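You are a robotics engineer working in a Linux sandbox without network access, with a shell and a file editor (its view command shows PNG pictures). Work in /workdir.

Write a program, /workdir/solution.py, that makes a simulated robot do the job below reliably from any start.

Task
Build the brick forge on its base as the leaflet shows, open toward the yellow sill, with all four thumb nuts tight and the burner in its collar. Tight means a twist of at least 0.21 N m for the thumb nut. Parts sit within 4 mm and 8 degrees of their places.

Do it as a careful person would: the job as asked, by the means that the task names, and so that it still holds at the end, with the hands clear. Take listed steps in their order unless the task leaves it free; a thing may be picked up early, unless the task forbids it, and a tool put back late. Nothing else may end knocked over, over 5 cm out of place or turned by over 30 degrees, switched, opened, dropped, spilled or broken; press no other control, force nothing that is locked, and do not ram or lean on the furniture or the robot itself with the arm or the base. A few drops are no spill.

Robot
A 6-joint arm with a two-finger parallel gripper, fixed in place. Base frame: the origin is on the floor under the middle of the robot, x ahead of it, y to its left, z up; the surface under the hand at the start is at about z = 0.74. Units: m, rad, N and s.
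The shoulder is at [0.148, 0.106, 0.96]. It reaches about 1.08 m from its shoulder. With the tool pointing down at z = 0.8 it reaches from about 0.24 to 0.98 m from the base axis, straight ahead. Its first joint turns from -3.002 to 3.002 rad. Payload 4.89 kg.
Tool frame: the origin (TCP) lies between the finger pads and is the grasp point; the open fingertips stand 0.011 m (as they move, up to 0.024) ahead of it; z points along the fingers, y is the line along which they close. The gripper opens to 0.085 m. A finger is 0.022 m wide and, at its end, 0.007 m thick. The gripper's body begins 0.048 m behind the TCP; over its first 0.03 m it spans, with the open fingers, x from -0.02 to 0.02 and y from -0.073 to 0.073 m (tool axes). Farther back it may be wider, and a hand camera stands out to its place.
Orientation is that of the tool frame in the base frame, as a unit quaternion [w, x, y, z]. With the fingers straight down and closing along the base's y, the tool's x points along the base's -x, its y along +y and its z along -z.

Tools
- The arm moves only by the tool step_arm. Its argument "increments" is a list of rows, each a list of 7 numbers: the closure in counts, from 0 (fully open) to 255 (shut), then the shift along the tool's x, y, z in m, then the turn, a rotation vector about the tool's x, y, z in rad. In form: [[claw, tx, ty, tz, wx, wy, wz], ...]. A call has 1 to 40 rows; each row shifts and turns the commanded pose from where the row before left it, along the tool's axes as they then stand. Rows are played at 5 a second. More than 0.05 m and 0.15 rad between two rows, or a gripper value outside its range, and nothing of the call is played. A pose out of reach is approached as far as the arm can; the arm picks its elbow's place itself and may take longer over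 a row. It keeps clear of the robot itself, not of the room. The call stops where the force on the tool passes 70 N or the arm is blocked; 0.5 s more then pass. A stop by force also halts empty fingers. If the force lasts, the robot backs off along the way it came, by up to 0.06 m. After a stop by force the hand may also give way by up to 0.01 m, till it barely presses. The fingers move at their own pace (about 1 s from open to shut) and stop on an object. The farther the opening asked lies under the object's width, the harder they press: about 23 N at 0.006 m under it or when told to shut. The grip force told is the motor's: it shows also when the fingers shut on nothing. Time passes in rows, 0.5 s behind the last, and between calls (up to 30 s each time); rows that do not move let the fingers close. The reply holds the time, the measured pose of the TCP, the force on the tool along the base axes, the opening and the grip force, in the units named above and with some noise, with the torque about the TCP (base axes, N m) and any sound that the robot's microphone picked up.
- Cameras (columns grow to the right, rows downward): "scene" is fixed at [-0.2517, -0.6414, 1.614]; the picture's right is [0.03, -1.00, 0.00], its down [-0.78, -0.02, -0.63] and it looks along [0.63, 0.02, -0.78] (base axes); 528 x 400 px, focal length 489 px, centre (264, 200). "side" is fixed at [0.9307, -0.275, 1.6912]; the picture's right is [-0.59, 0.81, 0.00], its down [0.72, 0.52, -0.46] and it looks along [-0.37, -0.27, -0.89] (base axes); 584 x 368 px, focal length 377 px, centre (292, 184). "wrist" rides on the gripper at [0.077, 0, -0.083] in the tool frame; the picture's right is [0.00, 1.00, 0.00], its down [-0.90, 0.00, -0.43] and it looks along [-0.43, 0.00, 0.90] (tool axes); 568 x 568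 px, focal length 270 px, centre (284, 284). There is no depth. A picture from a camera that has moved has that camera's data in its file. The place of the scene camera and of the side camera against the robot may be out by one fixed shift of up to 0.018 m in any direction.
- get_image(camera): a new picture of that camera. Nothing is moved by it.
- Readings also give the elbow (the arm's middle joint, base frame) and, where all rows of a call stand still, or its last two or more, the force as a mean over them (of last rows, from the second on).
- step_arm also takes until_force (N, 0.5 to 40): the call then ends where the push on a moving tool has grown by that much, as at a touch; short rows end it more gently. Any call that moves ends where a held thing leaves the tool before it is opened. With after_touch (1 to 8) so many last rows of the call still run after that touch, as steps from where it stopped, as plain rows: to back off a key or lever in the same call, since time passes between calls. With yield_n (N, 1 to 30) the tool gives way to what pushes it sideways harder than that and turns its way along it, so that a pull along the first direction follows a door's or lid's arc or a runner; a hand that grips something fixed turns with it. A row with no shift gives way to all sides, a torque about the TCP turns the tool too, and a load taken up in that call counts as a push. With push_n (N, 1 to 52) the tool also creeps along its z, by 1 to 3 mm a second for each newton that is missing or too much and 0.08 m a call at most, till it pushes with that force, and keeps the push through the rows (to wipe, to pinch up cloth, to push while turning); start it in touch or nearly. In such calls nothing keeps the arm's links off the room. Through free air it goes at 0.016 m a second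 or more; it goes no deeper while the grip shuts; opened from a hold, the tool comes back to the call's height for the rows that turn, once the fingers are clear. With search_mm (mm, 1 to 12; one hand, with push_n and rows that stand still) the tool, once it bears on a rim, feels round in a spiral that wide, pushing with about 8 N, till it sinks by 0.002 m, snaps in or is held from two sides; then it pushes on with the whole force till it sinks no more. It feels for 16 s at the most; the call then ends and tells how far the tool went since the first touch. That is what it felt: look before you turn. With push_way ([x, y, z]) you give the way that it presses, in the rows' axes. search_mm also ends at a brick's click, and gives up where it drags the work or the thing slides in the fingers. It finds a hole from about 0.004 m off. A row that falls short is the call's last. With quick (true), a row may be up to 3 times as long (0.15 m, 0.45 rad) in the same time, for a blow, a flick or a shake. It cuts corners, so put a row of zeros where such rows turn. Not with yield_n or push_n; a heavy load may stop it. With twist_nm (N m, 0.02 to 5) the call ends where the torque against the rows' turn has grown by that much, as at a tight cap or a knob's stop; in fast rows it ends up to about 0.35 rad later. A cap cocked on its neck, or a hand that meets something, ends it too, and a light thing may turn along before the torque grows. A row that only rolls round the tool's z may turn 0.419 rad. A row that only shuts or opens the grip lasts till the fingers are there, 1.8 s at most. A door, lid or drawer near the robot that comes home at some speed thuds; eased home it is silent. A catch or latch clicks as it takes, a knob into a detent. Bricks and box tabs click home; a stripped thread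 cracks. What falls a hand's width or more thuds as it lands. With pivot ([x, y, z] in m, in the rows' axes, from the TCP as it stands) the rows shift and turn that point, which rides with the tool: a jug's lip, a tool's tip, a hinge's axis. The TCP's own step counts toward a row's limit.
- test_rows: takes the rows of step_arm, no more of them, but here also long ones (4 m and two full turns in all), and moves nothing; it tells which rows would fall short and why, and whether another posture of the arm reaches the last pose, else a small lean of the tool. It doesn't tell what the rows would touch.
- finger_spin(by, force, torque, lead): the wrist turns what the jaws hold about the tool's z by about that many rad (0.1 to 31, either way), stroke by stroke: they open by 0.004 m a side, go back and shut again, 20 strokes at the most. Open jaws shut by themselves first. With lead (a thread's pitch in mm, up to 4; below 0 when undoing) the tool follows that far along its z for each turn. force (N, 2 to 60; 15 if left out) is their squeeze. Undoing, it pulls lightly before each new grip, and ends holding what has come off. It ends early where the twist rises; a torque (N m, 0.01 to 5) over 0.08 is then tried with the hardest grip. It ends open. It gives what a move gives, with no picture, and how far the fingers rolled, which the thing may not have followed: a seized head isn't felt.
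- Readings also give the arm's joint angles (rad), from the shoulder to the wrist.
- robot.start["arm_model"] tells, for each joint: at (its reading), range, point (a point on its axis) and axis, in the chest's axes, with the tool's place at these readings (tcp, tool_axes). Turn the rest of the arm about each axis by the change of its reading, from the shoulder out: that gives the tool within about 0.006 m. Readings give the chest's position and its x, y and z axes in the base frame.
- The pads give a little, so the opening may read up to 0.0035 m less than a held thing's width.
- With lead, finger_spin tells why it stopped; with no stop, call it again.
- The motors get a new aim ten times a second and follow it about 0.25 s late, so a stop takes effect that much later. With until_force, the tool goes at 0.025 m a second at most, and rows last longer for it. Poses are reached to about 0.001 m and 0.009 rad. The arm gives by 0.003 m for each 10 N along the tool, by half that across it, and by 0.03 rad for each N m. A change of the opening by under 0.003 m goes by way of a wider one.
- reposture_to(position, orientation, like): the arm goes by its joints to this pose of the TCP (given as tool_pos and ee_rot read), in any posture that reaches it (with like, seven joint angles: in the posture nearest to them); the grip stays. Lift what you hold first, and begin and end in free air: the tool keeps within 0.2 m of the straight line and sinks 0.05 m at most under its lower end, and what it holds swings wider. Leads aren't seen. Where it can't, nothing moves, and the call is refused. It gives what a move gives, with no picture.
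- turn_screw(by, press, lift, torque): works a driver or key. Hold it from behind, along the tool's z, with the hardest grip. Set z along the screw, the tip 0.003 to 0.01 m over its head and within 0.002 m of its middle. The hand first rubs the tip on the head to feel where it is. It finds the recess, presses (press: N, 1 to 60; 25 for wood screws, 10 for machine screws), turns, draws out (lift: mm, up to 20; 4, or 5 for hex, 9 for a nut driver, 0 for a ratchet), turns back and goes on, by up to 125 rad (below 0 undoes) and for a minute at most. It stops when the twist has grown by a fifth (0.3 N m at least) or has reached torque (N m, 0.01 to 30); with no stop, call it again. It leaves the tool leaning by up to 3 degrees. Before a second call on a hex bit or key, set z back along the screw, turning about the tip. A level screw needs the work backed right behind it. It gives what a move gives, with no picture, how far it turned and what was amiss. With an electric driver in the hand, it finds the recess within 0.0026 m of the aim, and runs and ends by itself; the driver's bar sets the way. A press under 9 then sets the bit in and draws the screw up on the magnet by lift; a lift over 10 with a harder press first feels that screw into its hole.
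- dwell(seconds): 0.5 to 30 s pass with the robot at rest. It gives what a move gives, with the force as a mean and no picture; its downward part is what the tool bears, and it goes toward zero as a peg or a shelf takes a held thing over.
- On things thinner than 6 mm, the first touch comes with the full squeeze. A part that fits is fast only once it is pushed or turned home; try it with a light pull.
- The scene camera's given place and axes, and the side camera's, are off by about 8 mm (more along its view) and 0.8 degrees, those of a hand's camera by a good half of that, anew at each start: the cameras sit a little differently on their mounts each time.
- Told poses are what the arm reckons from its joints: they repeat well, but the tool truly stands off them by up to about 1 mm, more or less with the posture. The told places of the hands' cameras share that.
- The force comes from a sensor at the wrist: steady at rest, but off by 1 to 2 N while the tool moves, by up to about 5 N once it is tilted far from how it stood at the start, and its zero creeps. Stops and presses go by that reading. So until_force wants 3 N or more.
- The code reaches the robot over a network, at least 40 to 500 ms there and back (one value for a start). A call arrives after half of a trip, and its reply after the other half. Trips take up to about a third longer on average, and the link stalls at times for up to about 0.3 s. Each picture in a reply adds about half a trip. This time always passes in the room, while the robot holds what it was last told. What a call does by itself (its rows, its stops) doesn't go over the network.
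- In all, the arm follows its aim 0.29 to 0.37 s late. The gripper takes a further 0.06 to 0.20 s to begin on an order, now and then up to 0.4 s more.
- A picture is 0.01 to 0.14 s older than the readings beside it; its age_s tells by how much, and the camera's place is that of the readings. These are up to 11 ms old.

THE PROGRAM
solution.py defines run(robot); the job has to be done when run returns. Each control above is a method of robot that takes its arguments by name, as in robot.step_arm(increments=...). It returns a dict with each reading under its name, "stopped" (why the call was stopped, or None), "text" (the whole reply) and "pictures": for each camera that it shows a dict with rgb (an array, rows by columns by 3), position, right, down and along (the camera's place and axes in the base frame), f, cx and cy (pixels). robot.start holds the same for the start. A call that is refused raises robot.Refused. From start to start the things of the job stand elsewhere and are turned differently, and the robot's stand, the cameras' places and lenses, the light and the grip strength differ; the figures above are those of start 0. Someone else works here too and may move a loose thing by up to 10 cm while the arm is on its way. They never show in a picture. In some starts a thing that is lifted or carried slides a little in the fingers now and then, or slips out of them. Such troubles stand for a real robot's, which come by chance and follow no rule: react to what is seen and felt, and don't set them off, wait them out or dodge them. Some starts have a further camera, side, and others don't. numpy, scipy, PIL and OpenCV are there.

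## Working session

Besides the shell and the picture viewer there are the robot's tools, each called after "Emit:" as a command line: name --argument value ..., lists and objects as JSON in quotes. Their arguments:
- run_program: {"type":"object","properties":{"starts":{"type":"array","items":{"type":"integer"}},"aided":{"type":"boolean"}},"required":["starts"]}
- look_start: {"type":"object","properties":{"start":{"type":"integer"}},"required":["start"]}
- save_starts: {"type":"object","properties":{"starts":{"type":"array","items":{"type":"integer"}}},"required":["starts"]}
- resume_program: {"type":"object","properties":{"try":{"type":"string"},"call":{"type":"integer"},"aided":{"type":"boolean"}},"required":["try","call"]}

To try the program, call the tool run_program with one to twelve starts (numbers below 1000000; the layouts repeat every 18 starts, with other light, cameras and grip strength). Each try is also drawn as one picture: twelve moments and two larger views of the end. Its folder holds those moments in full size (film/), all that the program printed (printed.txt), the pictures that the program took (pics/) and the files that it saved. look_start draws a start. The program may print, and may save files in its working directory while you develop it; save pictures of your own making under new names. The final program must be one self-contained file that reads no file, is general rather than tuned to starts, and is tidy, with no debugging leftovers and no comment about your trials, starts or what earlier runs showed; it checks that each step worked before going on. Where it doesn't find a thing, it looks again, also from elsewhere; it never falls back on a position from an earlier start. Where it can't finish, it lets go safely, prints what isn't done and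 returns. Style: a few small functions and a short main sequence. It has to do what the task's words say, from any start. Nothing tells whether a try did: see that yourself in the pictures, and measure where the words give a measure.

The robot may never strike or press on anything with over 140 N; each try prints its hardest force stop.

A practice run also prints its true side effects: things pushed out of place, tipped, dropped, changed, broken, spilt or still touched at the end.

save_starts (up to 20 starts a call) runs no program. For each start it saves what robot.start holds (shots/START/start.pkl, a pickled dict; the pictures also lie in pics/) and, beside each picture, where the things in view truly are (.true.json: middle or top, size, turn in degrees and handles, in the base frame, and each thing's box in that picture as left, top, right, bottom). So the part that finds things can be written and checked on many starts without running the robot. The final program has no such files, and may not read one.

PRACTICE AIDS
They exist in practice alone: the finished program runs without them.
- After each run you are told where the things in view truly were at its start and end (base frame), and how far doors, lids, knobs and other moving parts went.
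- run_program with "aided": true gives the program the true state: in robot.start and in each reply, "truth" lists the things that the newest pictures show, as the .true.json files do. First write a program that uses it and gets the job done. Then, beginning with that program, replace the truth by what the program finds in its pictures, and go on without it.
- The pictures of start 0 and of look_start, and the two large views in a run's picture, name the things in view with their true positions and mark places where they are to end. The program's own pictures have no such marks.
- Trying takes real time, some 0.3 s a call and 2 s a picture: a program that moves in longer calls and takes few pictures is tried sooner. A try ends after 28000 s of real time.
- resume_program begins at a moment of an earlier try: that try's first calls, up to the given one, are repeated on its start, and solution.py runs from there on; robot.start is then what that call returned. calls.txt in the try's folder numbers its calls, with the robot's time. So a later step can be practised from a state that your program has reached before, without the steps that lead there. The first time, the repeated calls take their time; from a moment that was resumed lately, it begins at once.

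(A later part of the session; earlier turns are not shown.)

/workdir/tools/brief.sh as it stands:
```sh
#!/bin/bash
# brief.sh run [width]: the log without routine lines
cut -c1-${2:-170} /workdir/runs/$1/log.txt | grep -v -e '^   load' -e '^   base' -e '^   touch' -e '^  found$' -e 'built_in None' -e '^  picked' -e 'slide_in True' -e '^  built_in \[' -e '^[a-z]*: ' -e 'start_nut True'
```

Emit:
run_program --starts '[76,77,79,81,82,83,85,88,91,102,104,107]' --aided true

```text
start 76: the program ran to its end; ended at 1738 s after 616 calls; force stops 0; side effects: none; picture: runs/029_start76/film.png
truly, at the start (base frame, m): forge base middle [0.42, -0.555, 0.816], turned -132.0 degrees; long brick middle [0.698, -0.395, 0.765], turned -45.0 degrees; short brick middle [0.161, -0.499, 0.756], turned -114.0 degrees; short brick middle [0.194, -0.719, 0.765], turned -12.0 degrees; medium brick middle [0.623, -0.513, 0.765], turned -45.0 degrees; medium brick middle [0.671, -0.465, 0.765], turned -44.0 degrees; plain brick middle [0.007, -0.794, 0.762], turned -153.0 degrees; long brick middle [0.746, -0.347, 0.765], turned -45.0 degrees; short brick middle [0.505, -0.395, 0.765], turned -44.0 degrees; short brick middle [0.553, -0.347, 0.765], turned -46.0 degrees; forge roof middle [0.293, -0.844, 0.785], turned -135.0 degrees; gas burner middle [0.01, -0.649, 0.801], turned -13.0 degrees; thumb nut middle [0.481, -0.114, 0.748], turned -33.0 degrees; thumb nut middle [0.661, -0.22, 0.757], turned 20.0 degrees; thumb nut middle [0.312, -0.306, 0.748], turned 92.0 degrees; thumb nut middle [0.519, -0.231, 0.748], turned -33.0 degrees
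truly, at the end (base frame, m): forge base middle [0.42, -0.555, 0.816], turned -132.0 degrees; long brick middle [0.466, -0.597, 0.844], turned -132.0 degrees; short brick middle [0.469, -0.488, 0.844], turned -42.0 degrees; short brick middle [0.358, -0.61, 0.844], turned -42.0 degrees; medium brick middle [0.483, -0.5, 0.812], turned -42.0 degrees; medium brick middle [0.373, -0.623, 0.812], turned -42.0 degrees; plain brick middle [0.467, -0.595, 0.812], turned 48.0 degrees; long brick middle [0.467, -0.596, 0.78], turned 49.0 degrees; short brick middle [0.36, -0.611, 0.78], turned -42.0 degrees; short brick middle [0.469, -0.487, 0.78], turned -42.0 degrees; forge roof middle [0.427, -0.562, 0.886], turned -133.0 degrees; gas burner middle [0.427, -0.562, 0.927], turned -33.0 degrees; thumb nut middle [0.444, -0.466, 0.89], turned -106.0 degrees; thumb nut middle [0.521, -0.535, 0.89], turned -61.0 degrees; thumb nut middle [0.412, -0.657, 0.89], turned 45.0 degrees; thumb nut middle [0.334, -0.588, 0.89], turned -106.0 degrees
The forge is built.
real 3337 cpu 122 began 05:16

start 77: the program ran to its end; ended at 1510 s after 532 calls; force stops 0; side effects: none; picture: runs/029_start77/film.png
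truly, at the start (base frame, m): forge base middle [0.472, -0.484, 0.816], turned -136.0 degrees; long brick middle [0.769, -0.325, 0.765], turned -45.0 degrees; short brick middle [0.316, -0.364, 0.756], turned 50.0 degrees; short brick middle [0.156, -0.549, 0.756], turned -112.0 degrees; medium brick middle [0.686, -0.489, 0.764], turned -133.0 degrees; medium brick middle [0.742, -0.394, 0.765], turned -44.0 degrees; plain brick middle [0.083, -0.786, 0.756], turned -41.0 degrees; long brick middle [0.576, -0.203, 0.763], turned 144.0 degrees; short brick middle [0.576, -0.324, 0.765], turned -44.0 degrees; short brick middle [0.441, -0.246, 0.756], turned -142.0 degrees; forge roof middle [0.363, -0.774, 0.785], turned -135.0 degrees; gas burner middle [0.261, -0.729, 0.81], turned 150.0 degrees; thumb nut middle [0.658, -0.41, 0.757], turned 87.0 degrees; thumb nut middle [0.924, -0.244, 0.748], turned 135.0 degrees; thumb nut middle [0.496, -0.269, 0.748], turned -42.0 degrees; thumb nut middle [0.843, -0.197, 0.748], turned -58.0 degrees
truly, at the end (base frame, m): forge base middle [0.471, -0.483, 0.816], turned -136.0 degrees; long brick middle [0.515, -0.528, 0.844], turned -135.0 degrees; short brick middle [0.406, -0.534, 0.844], turned -46.0 degrees; short brick middle [0.407, -0.534, 0.78], turned -46.0 degrees; medium brick middle [0.537, -0.433, 0.812], turned -45.0 degrees; medium brick middle [0.419, -0.548, 0.812], turned -46.0 degrees; plain brick middle [0.515, -0.529, 0.812], turned -136.0 degrees; long brick middle [0.515, -0.528, 0.78], turned 44.0 degrees; short brick middle [0.524, -0.421, 0.78], turned -46.0 degrees; short brick middle [0.523, -0.419, 0.844], turned -46.0 degrees; forge roof middle [0.478, -0.491, 0.886], turned -136.0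 degrees; gas burner middle [0.478, -0.491, 0.927], turned 180.0 degrees; thumb nut middle [0.573, -0.47, 0.89], turned 55.0 degrees; thumb nut middle [0.383, -0.511, 0.89], turned 67.0 degrees; thumb nut middle [0.456, -0.585, 0.89], turned -82.0 degrees; thumb nut middle [0.501, -0.396, 0.89], turned -176.0 degrees
The forge is built.
real 2809 cpu 97 began 05:16

start 79: the program ran to its end; ended at 1822 s after 653 calls; force stops 0; side effects: none; picture: runs/029_start79/film.png
truly, at the start (base frame, m): forge base middle [0.547, -0.618, 0.816], turned -130.0 degrees; long brick middle [0.804, -0.431, 0.765], turned -45.0 degrees; short brick middle [0.219, -0.665, 0.761], turned 121.0 degrees; short brick middle [0.281, -0.548, 0.756], turned -134.0 degrees; medium brick middle [0.729, -0.548, 0.765], turned -45.0 degrees; medium brick middle [0.777, -0.5, 0.765], turned -44.0 degrees; plain brick middle [0.148, -0.767, 0.762], turned -6.0 degrees; long brick middle [0.928, -0.433, 0.765], turned 134.0 degrees; short brick middle [0.506, -0.295, 0.756], turned -112.0 degrees; short brick middle [0.631, -0.392, 0.765], turned 71.0 degrees; forge roof middle [0.399, -0.88, 0.785], turned -135.0 degrees; gas burner middle [0.228, -0.875, 0.81], turned 55.0 degrees; thumb nut middle [0.617, -0.277, 0.748], turned 137.0 degrees; thumb nut middle [0.603, -0.115, 0.748], turned -137.0 degrees; thumb nut middle [0.853, -0.276, 0.748], turned -132.0 degrees; thumb nut middle [0.399, -0.504, 0.748], turned -169.0 degrees
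truly, at the end (base frame, m): forge base middle [0.547, -0.618, 0.816], turned -130.0 degrees; long brick middle [0.595, -0.658, 0.78], turned -130.0 degrees; short brick middle [0.486, -0.675, 0.844], turned -40.0 degrees; short brick middle [0.592, -0.55, 0.78], turned -40.0 degrees; medium brick middle [0.501, -0.688, 0.812], turned -40.0 degrees; medium brick middle [0.608, -0.561, 0.812], turned -40.0 degrees; plain brick middle [0.595, -0.658, 0.812], turned -130.0 degrees; long brick middle [0.594, -0.658, 0.844], turned 49.0 degrees; short brick middle [0.488, -0.675, 0.78], turned -40.0 degrees; short brick middle [0.593, -0.551, 0.844], turned -41.0 degrees; forge roof middle [0.554, -0.625, 0.886], turned -130.0 degrees; gas burner middle [0.554, -0.625, 0.927], turned 69.0 degrees; thumb nut middle [0.541, -0.721, 0.89], turned 60.0 degrees; thumb nut middle [0.462, -0.654, 0.89], turned 136.0 degrees; thumb nut middle [0.567, -0.528, 0.89], turned -152.0 degrees; thumb nut middle [0.647, -0.595, 0.89], turned 168.0 degrees
The forge is built.
real 3565 cpu 119 began 05:16

start 81: the program ran to its end; ended at 1664 s after 529 calls; force stops 0; side effects: none; picture: runs/029_start81/film.png
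truly, at the start (base frame, m): forge base middle [0.473, -0.611, 0.816], turned -135.0 degrees; long brick middle [0.774, -0.431, 0.765], turned 137.0 degrees; short brick middle [0.328, -0.505, 0.756], turned 174.0 degrees; short brick middle [-0.011, -0.805, 0.756], turned 63.0 degrees; medium brick middle [0.658, -0.548, 0.765], turned -45.0 degrees; medium brick middle [0.706, -0.5, 0.765], turned -44.0 degrees; plain brick middle [0.216, -0.744, 0.765], turned -139.0 degrees; long brick middle [0.841, -0.398, 0.765], turned -36.0 degrees; short brick middle [0.577, -0.417, 0.765], turned 20.0 degrees; short brick middle [0.489, -0.196, 0.756], turned -132.0 degrees; forge roof middle [0.336, -0.855, 0.785], turned -134.0 degrees; gas burner middle [0.121, -0.912, 0.801], turned -121.0 degrees; thumb nut middle [0.365, -0.395, 0.748], turned -135.0 degrees; thumb nut middle [0.738, -0.228, 0.748], turned -169.0 degrees; thumb nut middle [0.523, -0.373, 0.757], turned -34.0 degrees; thumb nut middle [0.439, -0.433, 0.748], turned 147.0 degrees
truly, at the end (base frame, m): forge base middle [0.473, -0.611, 0.816], turned -135.0 degrees; long brick middle [0.517, -0.655, 0.78], turned 44.0 degrees; short brick middle [0.524, -0.547, 0.844], turned -45.0 degrees; short brick middle [0.409, -0.663, 0.844], turned -45.0 degrees; medium brick middle [0.422, -0.677, 0.812], turned -45.0 degrees; medium brick middle [0.538, -0.559, 0.812], turned -45.0 degrees; plain brick middle [0.517, -0.655, 0.812], turned -135.0 degrees; long brick middle [0.516, -0.656, 0.844], turned -135.0 degrees; short brick middle [0.525, -0.547, 0.78], turned -46.0 degrees; short brick middle [0.408, -0.662, 0.78], turned -45.0 degrees; forge roof middle [0.48, -0.618, 0.886], turned -136.0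 degrees; gas burner middle [0.48, -0.618, 0.927], turned -93.0 degrees; thumb nut middle [0.459, -0.713, 0.89], turned -167.0 degrees; thumb nut middle [0.385, -0.639, 0.89], turned 125.0 degrees; thumb nut middle [0.501, -0.523, 0.89], turned -54.0 degrees; thumb nut middle [0.575, -0.597, 0.89], turned 116.0 degrees
The forge is built.
real 3087 cpu 94 began 05:16

start 82: the program ran to its end; ended at 1577 s after 479 calls; force stops 0; side effects: none; picture: runs/029_start82/film.png
truly, at the start (base frame, m): forge base middle [0.503, -0.579, 0.816], turned -130.0 degrees; long brick middle [0.769, -0.395, 0.765], turned -45.0 degrees; short brick middle [0.123, -0.747, 0.764], turned -85.0 degrees; short brick middle [0.263, -0.72, 0.765], turned 20.0 degrees; medium brick middle [0.694, -0.513, 0.765], turned -45.0 degrees; medium brick middle [0.742, -0.465, 0.765], turned -44.0 degrees; plain brick middle [0.237, -0.548, 0.756], turned -169.0 degrees; long brick middle [0.902, -0.395, 0.765], turned 125.0 degrees; short brick middle [0.599, -0.36, 0.765], turned 42.0 degrees; short brick middle [0.505, -0.23, 0.756], turned -74.0 degrees; forge roof middle [0.363, -0.844, 0.785], turned -135.0 degrees; gas burner middle [0.174, -0.895, 0.801], turned 96.0 degrees; thumb nut middle [0.662, -0.12, 0.748], turned 32.0 degrees; thumb nut middle [0.62, -0.18, 0.748], turned 151.0 degrees; thumb nut middle [0.453, -0.348, 0.748], turned 149.0 degrees; thumb nut middle [0.784, -0.195, 0.748], turned -166.0 degrees
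truly, at the end (base frame, m): forge base middle [0.503, -0.579, 0.816], turned -130.0 degrees; long brick middle [0.55, -0.62, 0.78], turned -130.0 degrees; short brick middle [0.55, -0.511, 0.844], turned -40.0 degrees; short brick middle [0.443, -0.636, 0.844], turned -41.0 degrees; medium brick middle [0.563, -0.522, 0.812], turned -40.0 degrees; medium brick middle [0.458, -0.648, 0.812], turned -41.0 degrees; plain brick middle [0.55, -0.618, 0.812], turned -130.0 degrees; long brick middle [0.55, -0.619, 0.844], turned 50.0 degrees; short brick middle [0.444, -0.636, 0.78], turned -40.0 degrees; short brick middle [0.549, -0.512, 0.78], turned -40.0 degrees; forge roof middle [0.511, -0.585, 0.886], turned -130.0 degrees; gas burner middle [0.511, -0.585, 0.927], turned 122.0 degrees; thumb nut middle [0.498, -0.682, 0.89], turned -39.0 degrees; thumb nut middle [0.418, -0.615, 0.89], turned 85.0 degrees; thumb nut middle [0.603, -0.556, 0.89], turned 121.0 degrees; thumb nut middle [0.523, -0.489, 0.89], turned 127.0 degrees
The forge is built.
real 2913 cpu 99 began 05:16

start 83: the program ran to its end; ended at 1536 s after 501 calls; force stops 0; side effects: none; picture: runs/029_start83/film.png
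truly, at the start (base frame, m): forge base middle [0.677, -0.114, 0.816], turned -91.0 degrees; long brick middle [0.723, 0.214, 0.765], turned 0.0 degrees; short brick middle [0.616, -0.353, 0.765], turned 7.0 degrees; short brick middle [0.488, -0.158, 0.756], turned 106.0 degrees; medium brick middle [0.753, 0.078, 0.765], turned 0.0 degrees; medium brick middle [0.753, 0.146, 0.765], turned 1.0 degrees; plain brick middle [0.68, -0.602, 0.756], turned -147.0 degrees; long brick middle [0.723, 0.282, 0.765], turned 0.0 degrees; short brick middle [0.493, -0.021, 0.756], turned 93.0 degrees; short brick middle [0.492, 0.164, 0.762], turned 20.0 degrees; forge roof middle [0.754, -0.39, 0.785], turned -90.0 degrees; gas burner middle [0.65, -0.283, 0.81], turned -8.0 degrees; thumb nut middle [0.611, 0.117, 0.757], turned 57.0 degrees; thumb nut middle [0.396, 0.237, 0.748], turned 47.0 degrees; thumb nut middle [0.609, 0.357, 0.748], turned -19.0 degrees; thumb nut middle [0.744, 0.365, 0.748], turned 109.0 degrees
truly, at the end (base frame, m): forge base middle [0.677, -0.114, 0.816], turned -91.0 degrees; long brick middle [0.739, -0.116, 0.844], turned -92.0 degrees; short brick middle [0.666, -0.197, 0.844], turned -2.0 degrees; short brick middle [0.667, -0.197, 0.78], turned -1.0 degrees; medium brick middle [0.688, -0.032, 0.812], turned -2.0 degrees; medium brick middle [0.685, -0.197, 0.812], turned -2.0 degrees; plain brick middle [0.74, -0.116, 0.812], turned 89.0 degrees; long brick middle [0.739, -0.116, 0.78], turned -91.0 degrees; short brick middle [0.67, -0.032, 0.844], turned -2.0 degrees; short brick middle [0.67, -0.031, 0.78], turned -1.0 degrees; forge roof middle [0.686, -0.115, 0.886], turned -92.0 degrees; gas burner middle [0.686, -0.115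, 0.927], turned 19.0 degrees; thumb nut middle [0.741, -0.034, 0.89], turned 27.0 degrees; thumb nut middle [0.637, -0.031, 0.89], turned -39.0 degrees; thumb nut middle [0.633, -0.195, 0.89], turned -134.0 degrees; thumb nut middle [0.737, -0.198, 0.89], turned 78.0 degrees
The forge is built.
real 2948 cpu 89 began 05:15

start 85: the program ran to its end; ended at 1802 s after 612 calls; force stops 0; side effects: none; picture: runs/029_start85/film.png
truly, at the start (base frame, m): forge base middle [0.444, -0.643, 0.816], turned 122.0 degrees; long brick middle [0.698, -0.466, 0.765], turned -45.0 degrees; short brick middle [0.168, -0.734, 0.765], turned 157.0 degrees; short brick middle [0.015, -0.902, 0.756], turned 136.0 degrees; medium brick middle [0.623, -0.583, 0.765], turned -45.0 degrees; medium brick middle [0.671, -0.535, 0.765], turned -44.0 degrees; plain brick middle [0.081, -0.782, 0.764], turned 117.0 degrees; long brick middle [0.764, -0.45, 0.765], turned 131.0 degrees; short brick middle [0.436, -0.393, 0.761], turned 152.0 degrees; short brick middle [0.553, -0.417, 0.765], turned -46.0 degrees; forge roof middle [0.293, -0.915, 0.785], turned -135.0 degrees; gas burner middle [0.22, -0.605, 0.801], turned -96.0 degrees; thumb nut middle [0.565, -0.182, 0.748], turned -84.0 degrees; thumb nut middle [0.534, -0.299, 0.748], turned -73.0 degrees; thumb nut middle [0.595, -0.274, 0.752], turned 68.0 degrees; thumb nut middle [0.812, -0.362, 0.748], turned 135.0 degrees
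truly, at the end (base frame, m): forge base middle [0.444, -0.643, 0.816], turned 122.0 degrees; long brick middle [0.391, -0.676, 0.844], turned -58.0 degrees; short brick middle [0.407, -0.568, 0.78], turned -149.0 degrees; short brick middle [0.409, -0.568, 0.844], turned -148.0 degrees; medium brick middle [0.478, -0.718, 0.812], turned -148.0 degrees; medium brick middle [0.391, -0.578, 0.812], turned -148.0 degrees; plain brick middle [0.392, -0.675, 0.812], turned 122.0 degrees; long brick middle [0.391, -0.675, 0.78], turned 122.0 degrees; short brick middle [0.494, -0.709, 0.844], turned -148.0 degrees; short brick middle [0.494, -0.707, 0.78], turned -148.0 degrees; forge roof middle [0.436, -0.648, 0.886], turned -59.0 degrees; gas burner middle [0.436, -0.648, 0.927], turned -66.0 degrees; thumb nut middle [0.437, -0.551, 0.89], turned -127.0 degrees; thumb nut middle [0.434, -0.745, 0.89], turned -120.0 degrees; thumb nut middle [0.523, -0.691, 0.89], turned 27.0 degrees; thumb nut middle [0.348, -0.606, 0.89], turned 86.0 degrees
The forge is built.
real 3276 cpu 106 began 05:15

start 88: the program ran to its end; ended at 1687 s after 553 calls; force stops 0; side effects: none; picture: runs/029_start88/film.png
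truly, at the start (base frame, m): forge base middle [0.451, -0.542, 0.816], turned -134.0 degrees; long brick middle [0.851, -0.361, 0.765], turned 134.0 degrees; short brick middle [0.201, -0.744, 0.765], turned 172.0 degrees; short brick middle [0.246, -0.615, 0.765], turned 179.0 degrees; medium brick middle [0.636, -0.479, 0.765], turned 151.0 degrees; medium brick middle [0.68, -0.373, 0.765], turned 132.0 degrees; plain brick middle [0.097, -0.675, 0.762], turned -166.0 degrees; long brick middle [0.875, -0.308, 0.756], turned 136.0 degrees; short brick middle [0.793, -0.444, 0.765], turned -142.0 degrees; short brick middle [0.472, -0.08, 0.756], turned -41.0 degrees; forge roof middle [0.328, -0.809, 0.785], turned -135.0 degrees; gas burner middle [0.276, -0.482, 0.801], turned -142.0 degrees; thumb nut middle [0.737, -0.284, 0.757], turned -58.0 degrees; thumb nut middle [0.735, -0.144, 0.748], turned 84.0 degrees; thumb nut middle [0.654, -0.248, 0.757], turned 34.0 degrees; thumb nut middle [0.369, -0.346, 0.748], turned -65.0 degrees
truly, at the end (base frame, m): forge base middle [0.451, -0.541, 0.816], turned -134.0 degrees; long brick middle [0.496, -0.585, 0.78], turned 46.0 degrees; short brick middle [0.501, -0.476, 0.844], turned -44.0 degrees; short brick middle [0.388, -0.595, 0.78], turned -44.0 degrees; medium brick middle [0.402, -0.608, 0.812], turned 136.0 degrees; medium brick middle [0.515, -0.489, 0.812], turned 136.0 degrees; plain brick middle [0.496, -0.584, 0.812], turned -133.0 degrees; long brick middle [0.496, -0.585, 0.844], turned 46.0 degrees; short brick middle [0.388, -0.594, 0.844], turned -44.0 degrees; short brick middle [0.502, -0.476, 0.78], turned -44.0 degrees; forge roof middle [0.458, -0.548, 0.886], turned -134.0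 degrees; gas burner middle [0.458, -0.548, 0.927], turned -122.0 degrees; thumb nut middle [0.364, -0.572, 0.89], turned -124.0 degrees; thumb nut middle [0.552, -0.525, 0.89], turned 9.0 degrees; thumb nut middle [0.439, -0.644, 0.89], turned -46.0 degrees; thumb nut middle [0.477, -0.453, 0.89], turned -44.0 degrees
The forge is built.
real 3036 cpu 100 began 05:16

start 91: the program ran to its end; ended at 1893 s after 598 calls; force stops 0; side effects: none; picture: runs/029_start91/film.png
truly, at the start (base frame, m): forge base middle [0.447, -0.667, 0.816], turned -135.0 degrees; long brick middle [0.733, -0.501, 0.765], turned -45.0 degrees; short brick middle [0.53, -0.781, 0.756], turned 35.0 degrees; short brick middle [0.04, -0.953, 0.756], turned -129.0 degrees; medium brick middle [0.658, -0.619, 0.765], turned -45.0 degrees; medium brick middle [0.706, -0.571, 0.765], turned -44.0 degrees; plain brick middle [0.257, -0.798, 0.765], turned 21.0 degrees; long brick middle [0.772, -0.412, 0.765], turned -45.0 degrees; short brick middle [0.499, -0.374, 0.756], turned 56.0 degrees; short brick middle [0.585, -0.415, 0.765], turned -128.0 degrees; forge roof middle [0.328, -0.95, 0.785], turned -135.0 degrees; gas burner middle [0.103, -1.017, 0.801], turned 170.0 degrees; thumb nut middle [0.578, -0.306, 0.748], turned -149.0 degrees; thumb nut middle [0.487, -0.505, 0.753], turned -15.0 degrees; thumb nut middle [0.691, -0.223, 0.748], turned 130.0 degrees; thumb nut middle [0.532, -0.206, 0.748], turned -135.0 degrees
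truly, at the end (base frame, m): forge base middle [0.447, -0.666, 0.816], turned -135.0 degrees; long brick middle [0.492, -0.71, 0.844], turned -135.0 degrees; short brick middle [0.5, -0.603, 0.844], turned -45.0 degrees; short brick middle [0.383, -0.718, 0.844], turned -45.0 degrees; medium brick middle [0.513, -0.615, 0.812], turned -45.0 degrees; medium brick middle [0.396, -0.732, 0.812], turned -44.0 degrees; plain brick middle [0.492, -0.709, 0.812], turned -135.0 degrees; long brick middle [0.492, -0.71, 0.78], turned -135.0 degrees; short brick middle [0.384, -0.719, 0.78], turned -45.0 degrees; short brick middle [0.499, -0.603, 0.78], turned -44.0 degrees; forge roof middle [0.454, -0.674, 0.886], turned -134.0 degrees; gas burner middle [0.454, -0.674, 0.927], turned -160.0 degrees; thumb nut middle [0.475, -0.579, 0.89], turned -179.0 degrees; thumb nut middle [0.549, -0.652, 0.89], turned 49.0 degrees; thumb nut middle [0.36, -0.695, 0.89], turned 56.0 degrees; thumb nut middle [0.434, -0.768, 0.89], turned 155.0 degrees
The forge is built.
real 3264 cpu 110 began 05:15

start 102: the program ran to its end; ended at 1708 s after 598 calls; force stops 0; side effects: none; picture: runs/029_start102/film.png
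truly, at the start (base frame, m): forge base middle [0.478, -0.643, 0.816], turned -133.0 degrees; long brick middle [0.769, -0.466, 0.765], turned -45.0 degrees; short brick middle [0.106, -0.947, 0.756], turned -56.0 degrees; short brick middle [0.247, -0.606, 0.756], turned 33.0 degrees; medium brick middle [0.694, -0.584, 0.765], turned -45.0 degrees; medium brick middle [0.635, -0.269, 0.762], turned 80.0 degrees; plain brick middle [0.224, -0.764, 0.765], turned -177.0 degrees; long brick middle [0.853, -0.456, 0.765], turned -49.0 degrees; short brick middle [0.575, -0.465, 0.765], turned -44.0 degrees; short brick middle [0.647, -0.442, 0.765], turned -52.0 degrees; forge roof middle [0.363, -0.915, 0.785], turned -135.0 degrees; gas burner middle [0.236, -0.901, 0.81], turned 53.0 degrees; thumb nut middle [0.508, -0.401, 0.748], turned 90.0 degrees; thumb nut middle [0.449, -0.481, 0.748], turned 113.0 degrees; thumb nut middle [0.758, -0.302, 0.753], turned -36.0 degrees; thumb nut middle [0.476, -0.268, 0.748], turned -133.0 degrees
truly, at the end (base frame, m): forge base middle [0.478, -0.642, 0.816], turned -133.0 degrees; long brick middle [0.523, -0.685, 0.78], turned -133.0 degrees; short brick middle [0.414, -0.697, 0.844], turned -43.0 degrees; short brick middle [0.528, -0.576, 0.844], turned -43.0 degrees; medium brick middle [0.541, -0.589, 0.812], turned -43.0 degrees; medium brick middle [0.429, -0.709, 0.812], turned 136.0 degrees; plain brick middle [0.524, -0.687, 0.812], turned -133.0 degrees; long brick middle [0.523, -0.686, 0.844], turned -133.0 degrees; short brick middle [0.528, -0.577, 0.78], turned -42.0 degrees; short brick middle [0.416, -0.696, 0.78], turned -43.0 degrees; forge roof middle [0.485, -0.65, 0.886], turned -133.0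 degrees; gas burner middle [0.485, -0.65, 0.927], turned 64.0 degrees; thumb nut middle [0.467, -0.745, 0.89], turned 61.0 degrees; thumb nut middle [0.579, -0.625, 0.89], turned 82.0 degrees; thumb nut middle [0.503, -0.554, 0.89], turned -142.0 degrees; thumb nut middle [0.391, -0.674, 0.89], turned 155.0 degrees
The forge is built.
real 3513 cpu 209 began 05:15

start 104: the program ran to its end; ended at 1756 s after 592 calls; force stops 0; side effects: none; picture: runs/029_start104/film.png
truly, at the start (base frame, m): forge base middle [0.485, -0.557, 0.816], turned -139.0 degrees; long brick middle [0.733, -0.36, 0.765], turned -45.0 degrees; short brick middle [0.188, -0.498, 0.756], turned 107.0 degrees; short brick middle [0.263, -0.395, 0.756], turned 1.0 degrees; medium brick middle [0.658, -0.477, 0.765], turned -45.0 degrees; medium brick middle [0.741, -0.462, 0.765], turned 126.0 degrees; plain brick middle [0.234, -0.692, 0.765], turned 49.0 degrees; long brick middle [0.725, -0.21, 0.765], turned -39.0 degrees; short brick middle [0.54, -0.359, 0.765], turned -44.0 degrees; short brick middle [0.385, -0.297, 0.756], turned -103.0 degrees; forge roof middle [0.328, -0.809, 0.785], turned -135.0 degrees; gas burner middle [0.082, -0.842, 0.755], turned 125.0 degrees; thumb nut middle [0.581, -0.042, 0.748], turned 174.0 degrees; thumb nut middle [0.583, -0.159, 0.748], turned 17.0 degrees; thumb nut middle [0.433, -0.201, 0.748], turned 104.0 degrees; thumb nut middle [0.616, -0.209, 0.757], turned -46.0 degrees
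truly, at the end (base frame, m): forge base middle [0.485, -0.557, 0.816], turned -139.0 degrees; long brick middle [0.525, -0.604, 0.844], turned -140.0 degrees; short brick middle [0.417, -0.603, 0.844], turned -49.0 degrees; short brick middle [0.541, -0.495, 0.844], turned -50.0 degrees; medium brick middle [0.553, -0.51, 0.812], turned -49.0 degrees; medium brick middle [0.429, -0.618, 0.812], turned 130.0 degrees; plain brick middle [0.526, -0.605, 0.812], turned 41.0 degrees; long brick middle [0.525, -0.604, 0.78], turned -139.0 degrees; short brick middle [0.541, -0.496, 0.78], turned -49.0 degrees; short brick middle [0.417, -0.604, 0.78], turned -49.0 degrees; forge roof middle [0.491, -0.564, 0.886], turned -140.0 degrees; gas burner middle [0.491, -0.564, 0.927], turned -144.0 degrees; thumb nut middle [0.463, -0.657, 0.89], turned 99.0 degrees; thumb nut middle [0.395, -0.578, 0.89], turned -60.0 degrees; thumb nut middle [0.587, -0.55, 0.89], turned 69.0 degrees; thumb nut middle [0.519, -0.471, 0.89], turned -72.0 degrees
The forge is built.
real 3328 cpu 110 began 05:16

start 107: the program ran to its end; ended at 1627 s after 576 calls; force stops 0; side effects: none; picture: runs/029_start107/film.png
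truly, at the start (base frame, m): forge base middle [0.639, -0.056, 0.816], turned -85.0 degrees; long brick middle [0.685, 0.398, 0.756], turned -177.0 degrees; short brick middle [0.62, -0.32, 0.765], turned 119.0 degrees; short brick middle [0.484, -0.286, 0.761], turned 161.0 degrees; medium brick middle [0.753, 0.128, 0.765], turned 0.0 degrees; medium brick middle [0.7, 0.227, 0.765], turned 3.0 degrees; plain brick middle [0.591, -0.533, 0.756], turned -2.0 degrees; long brick middle [0.723, 0.332, 0.765], turned 0.0 degrees; short brick middle [0.44, -0.059, 0.756], turned -116.0 degrees; short brick middle [0.442, 0.095, 0.756], turned -25.0 degrees; forge roof middle [0.754, -0.34, 0.785], turned -90.0 degrees; gas burner middle [0.462, -0.433, 0.757], turned 90.0 degrees; thumb nut middle [0.446, 0.368, 0.748], turned 92.0 degrees; thumb nut middle [0.559, 0.191, 0.757], turned -32.0 degrees; thumb nut middle [0.466, 0.174, 0.748], turned -24.0 degrees; thumb nut middle [0.784, 0.005, 0.748], turned -98.0 degrees
truly, at the end (base frame, m): forge base middle [0.639, -0.056, 0.816], turned -85.0 degrees; long brick middle [0.701, -0.051, 0.844], turned 95.0 degrees; short brick middle [0.637, -0.139, 0.78], turned 5.0 degrees; short brick middle [0.623, 0.025, 0.78], turned 5.0 degrees; medium brick middle [0.641, 0.027, 0.812], turned 5.0 degrees; medium brick middle [0.655, -0.137, 0.812], turned 4.0 degrees; plain brick middle [0.701, -0.051, 0.812], turned -85.0 degrees; long brick middle [0.7, -0.05, 0.78], turned -85.0 degrees; short brick middle [0.636, -0.138, 0.844], turned 5.0 degrees; short brick middle [0.622, 0.026, 0.844], turned 5.0 degrees; forge roof middle [0.648, -0.054, 0.886], turned -85.0 degrees; gas burner middle [0.647, -0.054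, 0.927], turned -160.0 degrees; thumb nut middle [0.693, 0.031, 0.89], turned 15.0 degrees; thumb nut middle [0.603, -0.141, 0.89], turned -100.0 degrees; thumb nut middle [0.707, -0.133, 0.89], turned -98.0 degrees; thumb nut middle [0.59, 0.022, 0.89], turned 57.0 degrees
The forge is built.
real 2994 cpu 100 began 05:16
```

```bash
cd /workdir && ls && ls runs | tail -15 && diff -r src v/src_029 && echo same; for s in 76 77 79 81 82 83 85 88 91 102 104 107; do echo "== $s"; tools/brief.sh 029_start$s 150 | grep -v -e ' direct ' -e '    spin' -e wriggle -e 'sank and bears' | tail -25; done | head -250
```

```text
pics
runs
shots
solution.py
src
start0
tools
v
028_start86
028_start87
028_start89
029_start102
029_start104
029_start107
029_start76
029_start77
029_start79
029_start81
029_start82
029_start83
029_start85
029_start88
029_start91
same
== 76
survey 34s#22 missing [] base 0.84  err[ 0.3  0.7 -0.5] tilt 0/0 [ 1.1 -3.4  2.5]
  slide_in False [0.1 0.5 63. ][0.2 -0.2 0.3]
  TROUBLE in pick 708s#391 it is not where it was
  found nut[436. -24. 747.] 0.89  err[-0.8  0.5 -0.7] tilt 0/0
12 nut 763s#422 ASIDE nut [ 311. -305.  749.] cost 2.1 lean 10,10 open 46,46
  found nut[ 514. -124.  747.] 0.89  err[-0.4  0.7 -0.8] tilt 0/0
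  start_nut False [1.9 -0.2 20.6][0.5 -0.2 -85.9]
  start_nut False [0.5 0.4 21.6][0.  0.1 -86. ]
13 nut 892s#489 ASIDE nut [436. -24. 747.] cost 8.2 lean 10,10 open 46,46
  found nut[ 513. -125.  748.] 0.86  err[-0.3  0.8 -0.4] tilt 0/0
The forge is built.
real 3337 cpu 122 began 05:16
== 77
survey 32s#22 missing [] base 0.82  err[-0.1  0.5  0.2] tilt 0/0 [-1.5 -0.6  4.2]
  TROUBLE in pick 132s#65 it is not where it was
  found short[ 645. -291.  765.] 0.88  err[-0.2 -0.7  0.4] tilt 0/0
  start_nut False [-0.3 -0. 19.8][0.  -0.5 -86. ]
The forge is built.
real 2809 cpu 97 began 05:16
== 79
survey 35s#22 missing [] base 0.84  err[ 0.3 -1.4 -1.3] tilt 0/0 [ 3.1 -0.3  4.4]
  slide_in False [0.5 -0.7 64.1][-0.3 -0.2 0.2]
  slide_in False [0.3 0. 64. ][0.1 0.1 0.1]
  slide_in False [-0.7 -0.2 64. ][-0.  0.1 0.2]
  slide_in False [0.8 0.8 64.3][0.  0. -0.3]
  slide_in False [-0.8 -0.6 56.4][-0.4 0.2 -0.3]
  TROUBLE in pick 513s#277 it is not where it was
  found short[ 681. -341.  764.] 0.93  err[ 0.4 -0.7 -0.7] tilt 1/0
  start_nut False [-0.7 0.3 20.2][0.5  0.4 -85.8]
  start_nut False [-0.1 0.1 22.6][0.2  0.1 -85.7]
  start_nut False [0.2 0.8 21.9][-0.2 -0.1 -86.1]
  start_nut False [0.7 -0.4 22. ][-0.4  0. -85.8]
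  start_nut False [1.3 -0.2 22.7][0.1  0.1 -85.9]
  start_nut False [1.4 -0.1 21.7][-0.2  0.2 -86.3]
  start_nut False [1.1 0.5 20.8][0.2  0.2 -85.8]
  start_nut False [0.1 -0.3 21.6][-0.  0.2 -85.5]
  start_nut False [-0. -0.3 21.7][0.1  0.4 -85.9]
  start_nut False [0.4 0.3 21.1][0.  -0.4 -85.8]
The forge is built.
real 3565 cpu 119 began 05:16
== 81
survey 39s#22 missing [] base 0.84  err[ 0. -0. -0.] tilt 0/0 [ 5.1 -1.2  3.3]
  start_nut False [0.  0.7 20.8][0.2  0.2 -85.7]
The forge is built.
real 3087 cpu 94 began 05:16
== 82
survey 39s#22 missing [] base 0.8  err[-0.2 -0.4 -0.5] tilt 0/0 [ 3.9 -3.   7.1]
The forge is built.
real 2913 cpu 99 began 05:16
== 83
survey 34s#22 missing [] base 0.8  err[ 0.5 -0.2 -0.1] tilt 0/0 [ 3.9 -1.6 16.9]
The forge is built.
real 2948 cpu 89 began 05:15
== 85
survey 36s#22 missing [] base 0.85  err[ 0.4  0.4 -0.1] tilt 0/0 [ 3.  -2.4 -3.3]
  slide_in False [0.7 -0.9 127.4][-0.1 -0.2 0.1]
  slide_in False [0.3  0.3 127.7][-0.1 -0.1 0.1]
  TROUBLE in see_load 162s#75 it sits askew in the fingers
  found long[ 271. -476.  756.] 0.96  err[ 0.   0.9 -0. ] tilt 0/0
  TROUBLE in pick 452s#206 it is not where it was
  found medium[ 591. -518.  765.] 0.99  err[-0.1  0.7  0.2] tilt 0/0
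The forge is built.
real 3276 cpu 106 began 05:15
== 88
survey 37s#22 missing [] base 0.83  err[-0.1  0.8  1.1] tilt 0/0 [1.7 2.4 0.4]
  slide_in False [-0.1 1. 63. ][0. -0.2 0.2]
  TROUBLE in pick 677s#340 it is not where it was
  found nut[ 437. -381.  749.] 0.89  err[0.3 0.4 1.3] tilt 0/0
  start_nut False [1.1 0.1 21.7][0.  0. -86.1]
  start_nut False [-0.5 0.6 21.7][-0.  0.4 -85.6]
  start_nut False [-0.2 0.7 21.5][-0.2 -0.1 -86. ]
The forge is built.
real 3036 cpu 100 began 05:16
== 91
survey 41s#22 missing [] base 0.83  err[ 0.1 -0.3  0.2] tilt 0/0 [-0.8 -4.7 -2.3]
0 long 41s#22 ASIDE short [ 530. -782.  756.] cost 1.0 lean 1,0 open 52,52
  found short[ 450. -246.  756.] 0.91  err[-0.1 -0.8 -0.4] tilt 0/0
0 long 120s#44 ASIDE nut [ 487. -507.  753.] cost 15.4 lean 7,30 open 46,46
  found nut[ 126. -598.  748.] 0.86  err[ 0.1 -0.4 -0. ] tilt 0/0
  TROUBLE in pick 603s#267 it slipped out of the fingers
  found plain[ 260. -806.  765.] 0.86  err[ 0.2 -0.3  0.1] tilt 1/0
  start_nut False [-0.6 1.9 20.8][0.2 -0.1 -85.5]
The forge is built.
real 3264 cpu 110 began 05:15
== 102
survey 33s#22 missing ['nut'] base 0.77  err[ 1.2 -0.8  0. ] tilt 0/0 [ 2.8  6.4 -1.6]
  TROUBLE in pick 223s#108 it slipped out of the fingers
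  found short[ 649. -442.  765.] 0.88  err[ 1.1 -1.   0.2] tilt 1/0 nut[ 759. -303.  755.] 0.51  err[ 0.6 -0.9  2. ] tilt 106/50
  TROUBLE in pick 678s#377 it is not where it was
  found nut[ 385. -510.  747.] 0.84  err[ 1.  -1.9 -1.1] tilt 0/0
13 nut 815s#454 ASIDE nut [ 759. -303.  755.] cost 23.4 lean 6,6 open 46,46
  TROUBLE in pick 853s#457 it is not where it was
  NO PLAN nut 868s#465 []
  found nut[ 758. -304.  755.] 0.72  err[-0.2 -2.3  1.5] tilt 46/50
13 nut 884s#471 ASIDE nut [ 758. -304.  755.] cost 7.5 lean 36,10 open 46,46
  found nut[ 506. -268.  749.] 0.87  err[ 1.1 -1.2  0.5] tilt 0/0
The forge is built.
real 3513 cpu 209 began 05:15
== 104
survey 37s#22 missing [] base 0.85  err[ 0.6 -0.1 -0.7] tilt 0/0 [-0.8  4.7 14.4]
  slide_in False [-1.2 -0.2 126.7][0. -0.1 0.1]
  start_nut False [2.2 -0.6 21.5][-0.  0.3 -85.9]
  start_nut False [0.3 -0.4 21.6][0.2 -0.1 -85.7]
  TROUBLE in pick 830s#440 it is not where it was
  found nut[ 563. -283.  757.] 0.91  err[ 0.3 -0.2  0.1] tilt 0/0
14 burner 1613s#529 ASIDE burner [  82. -843.  755.] cost 18.2 lean 0,0 open 48,48
    !! 1639s#538 stopped in row 5: the held thing left the tool; the commanded pose is now the measured one [] [0.053, -0.8625, 0.8117] [0.3, 0.1, -1.
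  TROUBLE in pick 1641s#538 it slipped out of the fingers
  found burner[  78. -840.  755.] 0.60  err[-0.2 -0.5  0.3] tilt 91/89
14 burner 1656s#546 ASIDE burner [  78. -840.  755.] cost 20.3 lean 9,9 open 48,48
  found burner[ 157. -486.  755.] 0.53  err[ 0.7 -1.3 -0.1] tilt 91/89
The forge is built.
real 3328 cpu 110 began 05:16
== 107
survey 31s#22 missing [] base 0.84  err[-0.5 -0.9  0.5] tilt 0/0 [ 4.6  0.7 -2.6]
  slide_in False [-0.9 0.5 31. ][0.1 -0.2 -0.3]
  slide_in False [0.7 -1.3 30.9][-0.4 -0.1 0.1]
  slide_in False [0.9 0.1 62.7][0.2 0. -0.2]
  slide_in False [0.  0.5 62.6][0.3 0.3 -0.2]
  slide_in False [0.2 -0.1 63.7][0.3 -0.1 -0.2]
  slide_in False [0.5 0. 63.3][-0.  0.2 -0.3]
  start_nut False [0.6 0.3 21.1][-0.4 -0. -85.5]
The forge is built.
real 2994 cpu 100 began 05:16
```

```bash
cd /workdir && cat tools/build.sh && cat src/g_job.py
```

```text
#!/bin/bash
cd /workdir; cat src/[a-z]_*.py > solution.py; for f in "$@"; do cat tools/$f.py >> solution.py; done; python3 -m py_compile solution.py && wc -l solution.py; rm -rf __pycache__

# ---------------------------------------------------------------- handling the parts


def at_goal(frame, goal, distance=0.004, angle=0.1):
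    return apart(frame, goal) < distance and np.linalg.norm(turn_of(inv(goal) @ frame)) < angle


def choose(bench, slot):
    """The next plan, if there is one, and whether it fills the slot rather than laying a part aside."""
    if len(bench.built) < 9 and (option := bench.put_aside(bench.hemmed_in())):
        return option, False
    parts = [thing for thing in bench.loose if thing.kind == slot.kind]
    if options := list(filter(None, (bench.filling(slot, part, bench.relief(part)) for part in parts))):
        return min(options, key=lambda option: option.cost), True
    busy = [part.frame for part in parts] + [bench.base.frame @ slot.places[0]]
    in_the_way = [thing for thing in bench.loose if any(0 < apart(thing.frame, frame) < 0.15 for frame in busy)]
    if parts and (option := bench.put_aside(parts, slot) or bench.put_aside(in_the_way)):
        return option, False
    # A part that offers no grip may have been seen wrongly, so it has to be found anew.
    bench.tried, bench.loose = set(), [thing for thing in bench.loose if thing not in parts[-1:]]
    return None, False


def pick(arm, bench, option):
    """Has two close looks at a loose part, and takes it.  With each try it asks a little less of the pictures."""
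    thing, take = option.thing, option.grip.take
    neighbours = [other for other in bench.loose if 0 < apart(other.frame, thing.frame) < 0.15 and not bench.tried]
    enough = max(CONVINCING[thing.kind] - 0.03 * len(bench.tried), 0.33)
    bench.tried.add(option.grip)
    travel(arm, bench, raised(thing.frame @ take, thing.frame[2, 3] + 0.13))
    arm.grip(option.opening)
    for _ in range(2):
        view = arm.look()
        seen = fit(thing, [view], [0.005, 0.005, 0.001, 0.01, 0.01, 0.05], bench.others(thing))
        if seen.support < enough or not at_goal(seen.frame, thing.frame, 0.006, 0.25):
            bench.loose.remove(thing)
            raise Trouble("it is not where it was")
        if any(bench.gone(other, [view]) for other in neighbours):
            raise Trouble("something beside it has been moved")
        thing.frame = seen.frame
        arm.move(above(thing.frame @ take, 0.045))
    if not arm.feel(thing.frame @ take, 5, 0.004) and apart(arm.tool, thing.frame @ take) > 0.003:
        raise Trouble("the fingers met something")
    arm.grip(0)
    bench.loose.remove(thing)
    if not -0.005 < arm.opening - WIDTHS[thing.kind] < 0.003 + option.grip.wider:
        arm.release(option.opening)
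        raise Trouble("the grip missed")
    arm.load = Thing(thing.kind, inv(option.grip.hold))
    arm.move(above(arm.aim, 0.045), stride=0.015)


def see_load(arm, bench):
    """Takes a picture and finds in it how the held thing now sits in the fingers."""
    view, kind = arm.look(), arm.load.kind
    slack = [0.004, 0.001, 0.004, 0.004, 0.15, 0.004] if kind in BRICKS else [0.003] * 3 + [0.1] * 3
    slips = [pose((x, 0, z), pitch * Y) for x, z, pitch in grid((0, -0.008, 0.008), (0, 0.007), (0, -0.2, 0.2))]
    starts = [slip @ arm.load.frame for slip in slips]
    starts += [arm.load.frame @ pose(turn=turn * Z) for turn in (-0.26, -0.13, 0.13, 0.26) if kind == "roof"]
    fits = [fit(Thing(kind, arm.tool @ start), [view], slack, [bench.base], (14, 10, 7, 4, 3, 3)) for start in starts]
    seen = max(fits, key=lambda thing: thing.support + 0.03 * (thing is fits[0]))
    if seen.support < 0.4:
        raise Trouble("it sits askew in the fingers")
    arm.load = Thing(kind, inv(arm.tool) @ seen.frame)
    return view


def lay_down(arm, bench, goal, opening):
    """Sets the held thing down on the bench."""
    travel(arm, bench, arm.holding(goal, 0.03))
    with contextlib.suppress(Trouble):
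        see_load(arm, bench)
    arm.move(arm.holding(goal, 0.03))
    arm.feel(arm.holding(goal, -0.012), 5)
    arm.release(opening)


def free_hand(arm, bench):
    """Sets down whatever is held, on the clear part of the bench."""
    if arm.load:
        relief = bench.relief()
        travel(arm, bench, raised(upright(carry(bench.desk, np.array([-0.2, 0, 0.28])), bearing(bench.desk[:3, 0])), 0))
        shelves = bench.shelves(arm.held, pose(), relief)
        if option := plan(arm.held, shelves, relief, [Grip(0, inv(arm.load.frame))]):
            lay_down(arm, bench, option.goal, option.release)
        else:
            arm.feel(shifted(arm.aim, (BENCH - arm.aim[2, 3]) * Z), 5, 0.004)
            arm.release(arm.opening + 0.016)


def align(arm, bench, slot, place):
    """Holds the part just over its way in, by pictures that show both; gives its goal."""
    for _ in range(4):
        view = see_load(arm, bench)
        if not bench.follow_base([view], [arm.held]) and not bench.built:
            raise Trouble("the base is not where it was")
        goal = bench.base.frame @ place
        if slot.kind == "burner":
            roof = next(part for part in bench.forge if part.kind == "roof")
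            goal[:2, 3] = fit(roof, [view], [0.002, 0.002, 1e-5, 1e-5, 1e-5, 0.01], [arm.held]).frame[:2, 3]
        settled = at_goal(arm.held.frame, shifted(goal, (slot.depth + 0.008) * Z), 0.003, 0.05)
        arm.move(arm.holding(goal, slot.depth + 0.008))
        if settled:
            break
    return goal


def centre(arm):
    """Feels for the play that the held part has, and goes to the middle of it."""
    middle = arm.aim
    for way in arm.held.frame[:3, :2].T:
        walls = []
        for side in (1, -1):
            arm.play([shifted(middle, side * 0.0022 * way)] * 2)
            walls.append((arm.tool - middle)[:3, 3] @ way)
        middle = shifted(middle, np.mean(walls) * way)
    arm.move(middle)


def stand_straight(arm, goal):
    """Backs off a little, sets the part straight and in the middle of its play; gives its height over the goal."""
    height = max(arm.held.frame[2, 3] - goal[2, 3], 0) + 0.002
    arm.move(arm.holding(goal, height))
    if arm.load.kind != "burner":
        centre(arm)
    return height


def slide_in(arm, bench, slot, goal):
    """Lets the part down over the rods or into the collar; tells whether it came to rest at its goal."""
    entered = arm.feel(arm.holding(goal, slot.depth - 0.012), 4)
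    see_load(arm, bench)
    if not entered or not at_goal(arm.held.frame, shifted(goal, (slot.depth - 0.012) * Z), 0.004, 0.06):
        return False
    for _ in range(5):
        height = stand_straight(arm, goal)
        if not arm.feel(shifted(arm.aim, bench.base.frame[:3, :3] @ slot.snug - (height + 0.007) * Z), 5):
            see_load(arm, bench)
            if abs(arm.held.frame[2, 3] - goal[2, 3]) < 0.0035 and at_goal(arm.held.frame, goal, 0.005, 0.06):
                return True
            arm.wriggle()
        see_load(arm, bench)
    stand_straight(arm, goal)
    return False


def start_nut(arm, goal):
    """Sets the nut on its rod and gives it a first turn; tells whether it then holds against a pull."""
    arm.move(arm.holding(goal, 0.015))
    for force in (4, 6):
        arm.feel(shifted(arm.aim, (goal[2, 3] + 0.003 - arm.held.frame[2, 3]) * Z), force, 0.001)
    axis, start = pose(arm.held.frame[:3, 3]), arm.aim
    screw = [pose(-(0.0008 + 0.0002 * angle) * Z, -angle * Z) for angle in np.linspace(0, 1.5, 13)]
    arm.play([axis @ step @ inv(axis) @ start for step in screw], twist_nm=0.15)
    return not arm.feel(shifted(arm.aim, 0.012 * Z), 5, 0.001)


def mount(arm, bench, slot, option):
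    """Carries the held part to its place, feels it in and lets go of it."""
    place, bench.offered = inv(bench.base.frame) @ option.goal, True
    travel(arm, bench, arm.holding(option.goal, slot.depth + 0.025))
    for offset in [0 * Z] + ring(0.0015, 6) + [0 * Z] + ring(0.003, 6):
        goal = shifted(align(arm, bench, slot, place), offset)
        arm.move(arm.holding(goal, slot.depth + 0.008))
        if start_nut(arm, goal) if slot.kind == "nut" else slide_in(arm, bench, slot, goal):
            return arm.release(option.release)
        if not arm.feel(shifted(arm.aim, (goal[2, 3] + slot.depth + 0.012 - arm.held.frame[2, 3]) * Z), 12, 0.004):
            arm.release(option.release)
            raise Trouble("it jammed")
    raise Trouble("it would not go in")


def built_in(bench, slot, views):
    """The part that these pictures show in its place, if there is one; a nut need only be on its rod."""
    goal, slack = bench.base.frame @ slot.places[0], [0.003] * 3 + [0.03] * 3
    others = [other for other in bench.others() if apart(other.frame, goal) > 0.001]
    if slot.kind == "nut":
        fits = [fit(Thing("nut", shifted(goal, lift * Z)), views, slack, others) for lift in (0, 0.004, 0.008)]
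        seen = max(fits, key=lambda thing: thing.support)
        there = seen.support > 0.55 and at_goal(seen.frame, shifted(goal, 0.004 * Z), 0.009, 0.15)
    else:
        seen = recognise(slot.kind, [goal], views, others, slack)
        there = seen.support > 0.47 and at_goal(seen.frame, goal, 0.005, 0.12)
    return seen if there else None


def attempt(step, arm, bench, slot):
    """What the step gives; after a trouble the hand backs off and nothing is given."""
    try:
        return step(arm, bench, slot)
    except Trouble as trouble:
        print(f"{slot.kind}: {trouble}")
        with contextlib.suppress(Trouble):
            arm.feel(raised(above(arm.aim, 0.04), 0), 15, 0.004)


def try_part(arm, bench, slot):
    """Takes a part to the slot, or one step nearer to that; tells whether it is then seen in its place."""
    option, direct = choose(bench, slot)
    while not option:
        search_on(arm, bench)
        option, direct = choose(bench, slot)
    pick(arm, bench, option)
    if not direct:
        return lay_down(arm, bench, option.goal, option.release)
    mount(arm, bench, slot, option)
    views = [arm.look()]
    bench.follow_base(views, [Thing(slot.kind, option.goal)])
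    return built_in(bench, slot, views)


def take_stock(arm, bench, slot):
    """Frees the hand and looks at what has become of things; tells whether the slot is filled."""
    spots = [arm.tool[:3, 3]]
    if arm.load:
        free_hand(arm, bench)
        spots.append(arm.tool[:3, 3])
    views = [arm.look()] + [view for spot in spots for view in look_round(arm, bench, spot)]
    if bench.offered and built_in(bench, slot, views):
        return True
    bench.find_parts(views)
    return False


def build_in(arm, bench, slot):
    """Gets a part into this slot, whatever comes between."""
    bench.tried, bench.lookouts, bench.offered = set(), list(LOOKOUTS), False
    for _ in range(18):
        if attempt(try_part, arm, bench, slot) or attempt(take_stock, arm, bench, slot):
            bench.built[slot] = Thing(slot.kind, slot.places[0])
            return
    raise Trouble(f"the {slot.kind} could not be built in")


def spin_down(arm, bench, slot):
    """Spins a nut down its rod; tells whether it came up tight.  If the fingers keep slipping, it asks less twist."""
    seat = (bench.base.frame @ slot.places[0])[:3, 3]
    tool = grip_at("nut", seat + 0.0065 * Z, bearing(seat))
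    travel(arm, bench, above(tool, 0.045))
    arm.grip(0.046)
    if seen := built_in(bench, slot, [arm.look()]):
        tool = shifted(tool, (seen.frame[:3, 3] - seat) * (1, 1, 0))
        arm.move(above(tool, 0.02))
        tight = False
        for twist in TWISTS:
            arm.feel(tool, 5, 0.004)
            if tight := arm.spin(twist):
                break
        arm.release(0.046)
        return tight


def tighten(arm, bench, slot):
    """Gets a nut tight, and puts it on anew if it has left its rod."""
    for _ in range(3):
        if attempt(spin_down, arm, bench, slot):
            return True
        if not attempt(take_stock, arm, bench, slot):
            del bench.built[slot]
            build_in(arm, bench, slot)
    return False


def run(robot):
    arm, bench, tight = Arm(robot), None, {}
    try:
        bench = survey(arm)
        for slot in WALLS + [ROOF] + NUTS:
            build_in(arm, bench, slot)
        for slot in NUTS + NUTS[:2]:
            tight[slot] = tighten(arm, bench, slot)
        build_in(arm, bench, BURNER)
    except (Trouble, robot.Refused) as trouble:
        print(f"Stopped: {trouble}")
    with contextlib.suppress(Trouble, robot.Refused):
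        free_hand(arm, bench)
        arm.move(raised(arm.aim, 1.12))
    undone = [f"{slot.kind} not built in" for slot in SLOTS if not bench or slot not in bench.built]
    undone += ["nut not tight" for slot in NUTS if not tight.get(slot)]
    print("Not done: " + ", ".join(undone) if undone else "The forge is built.")
```

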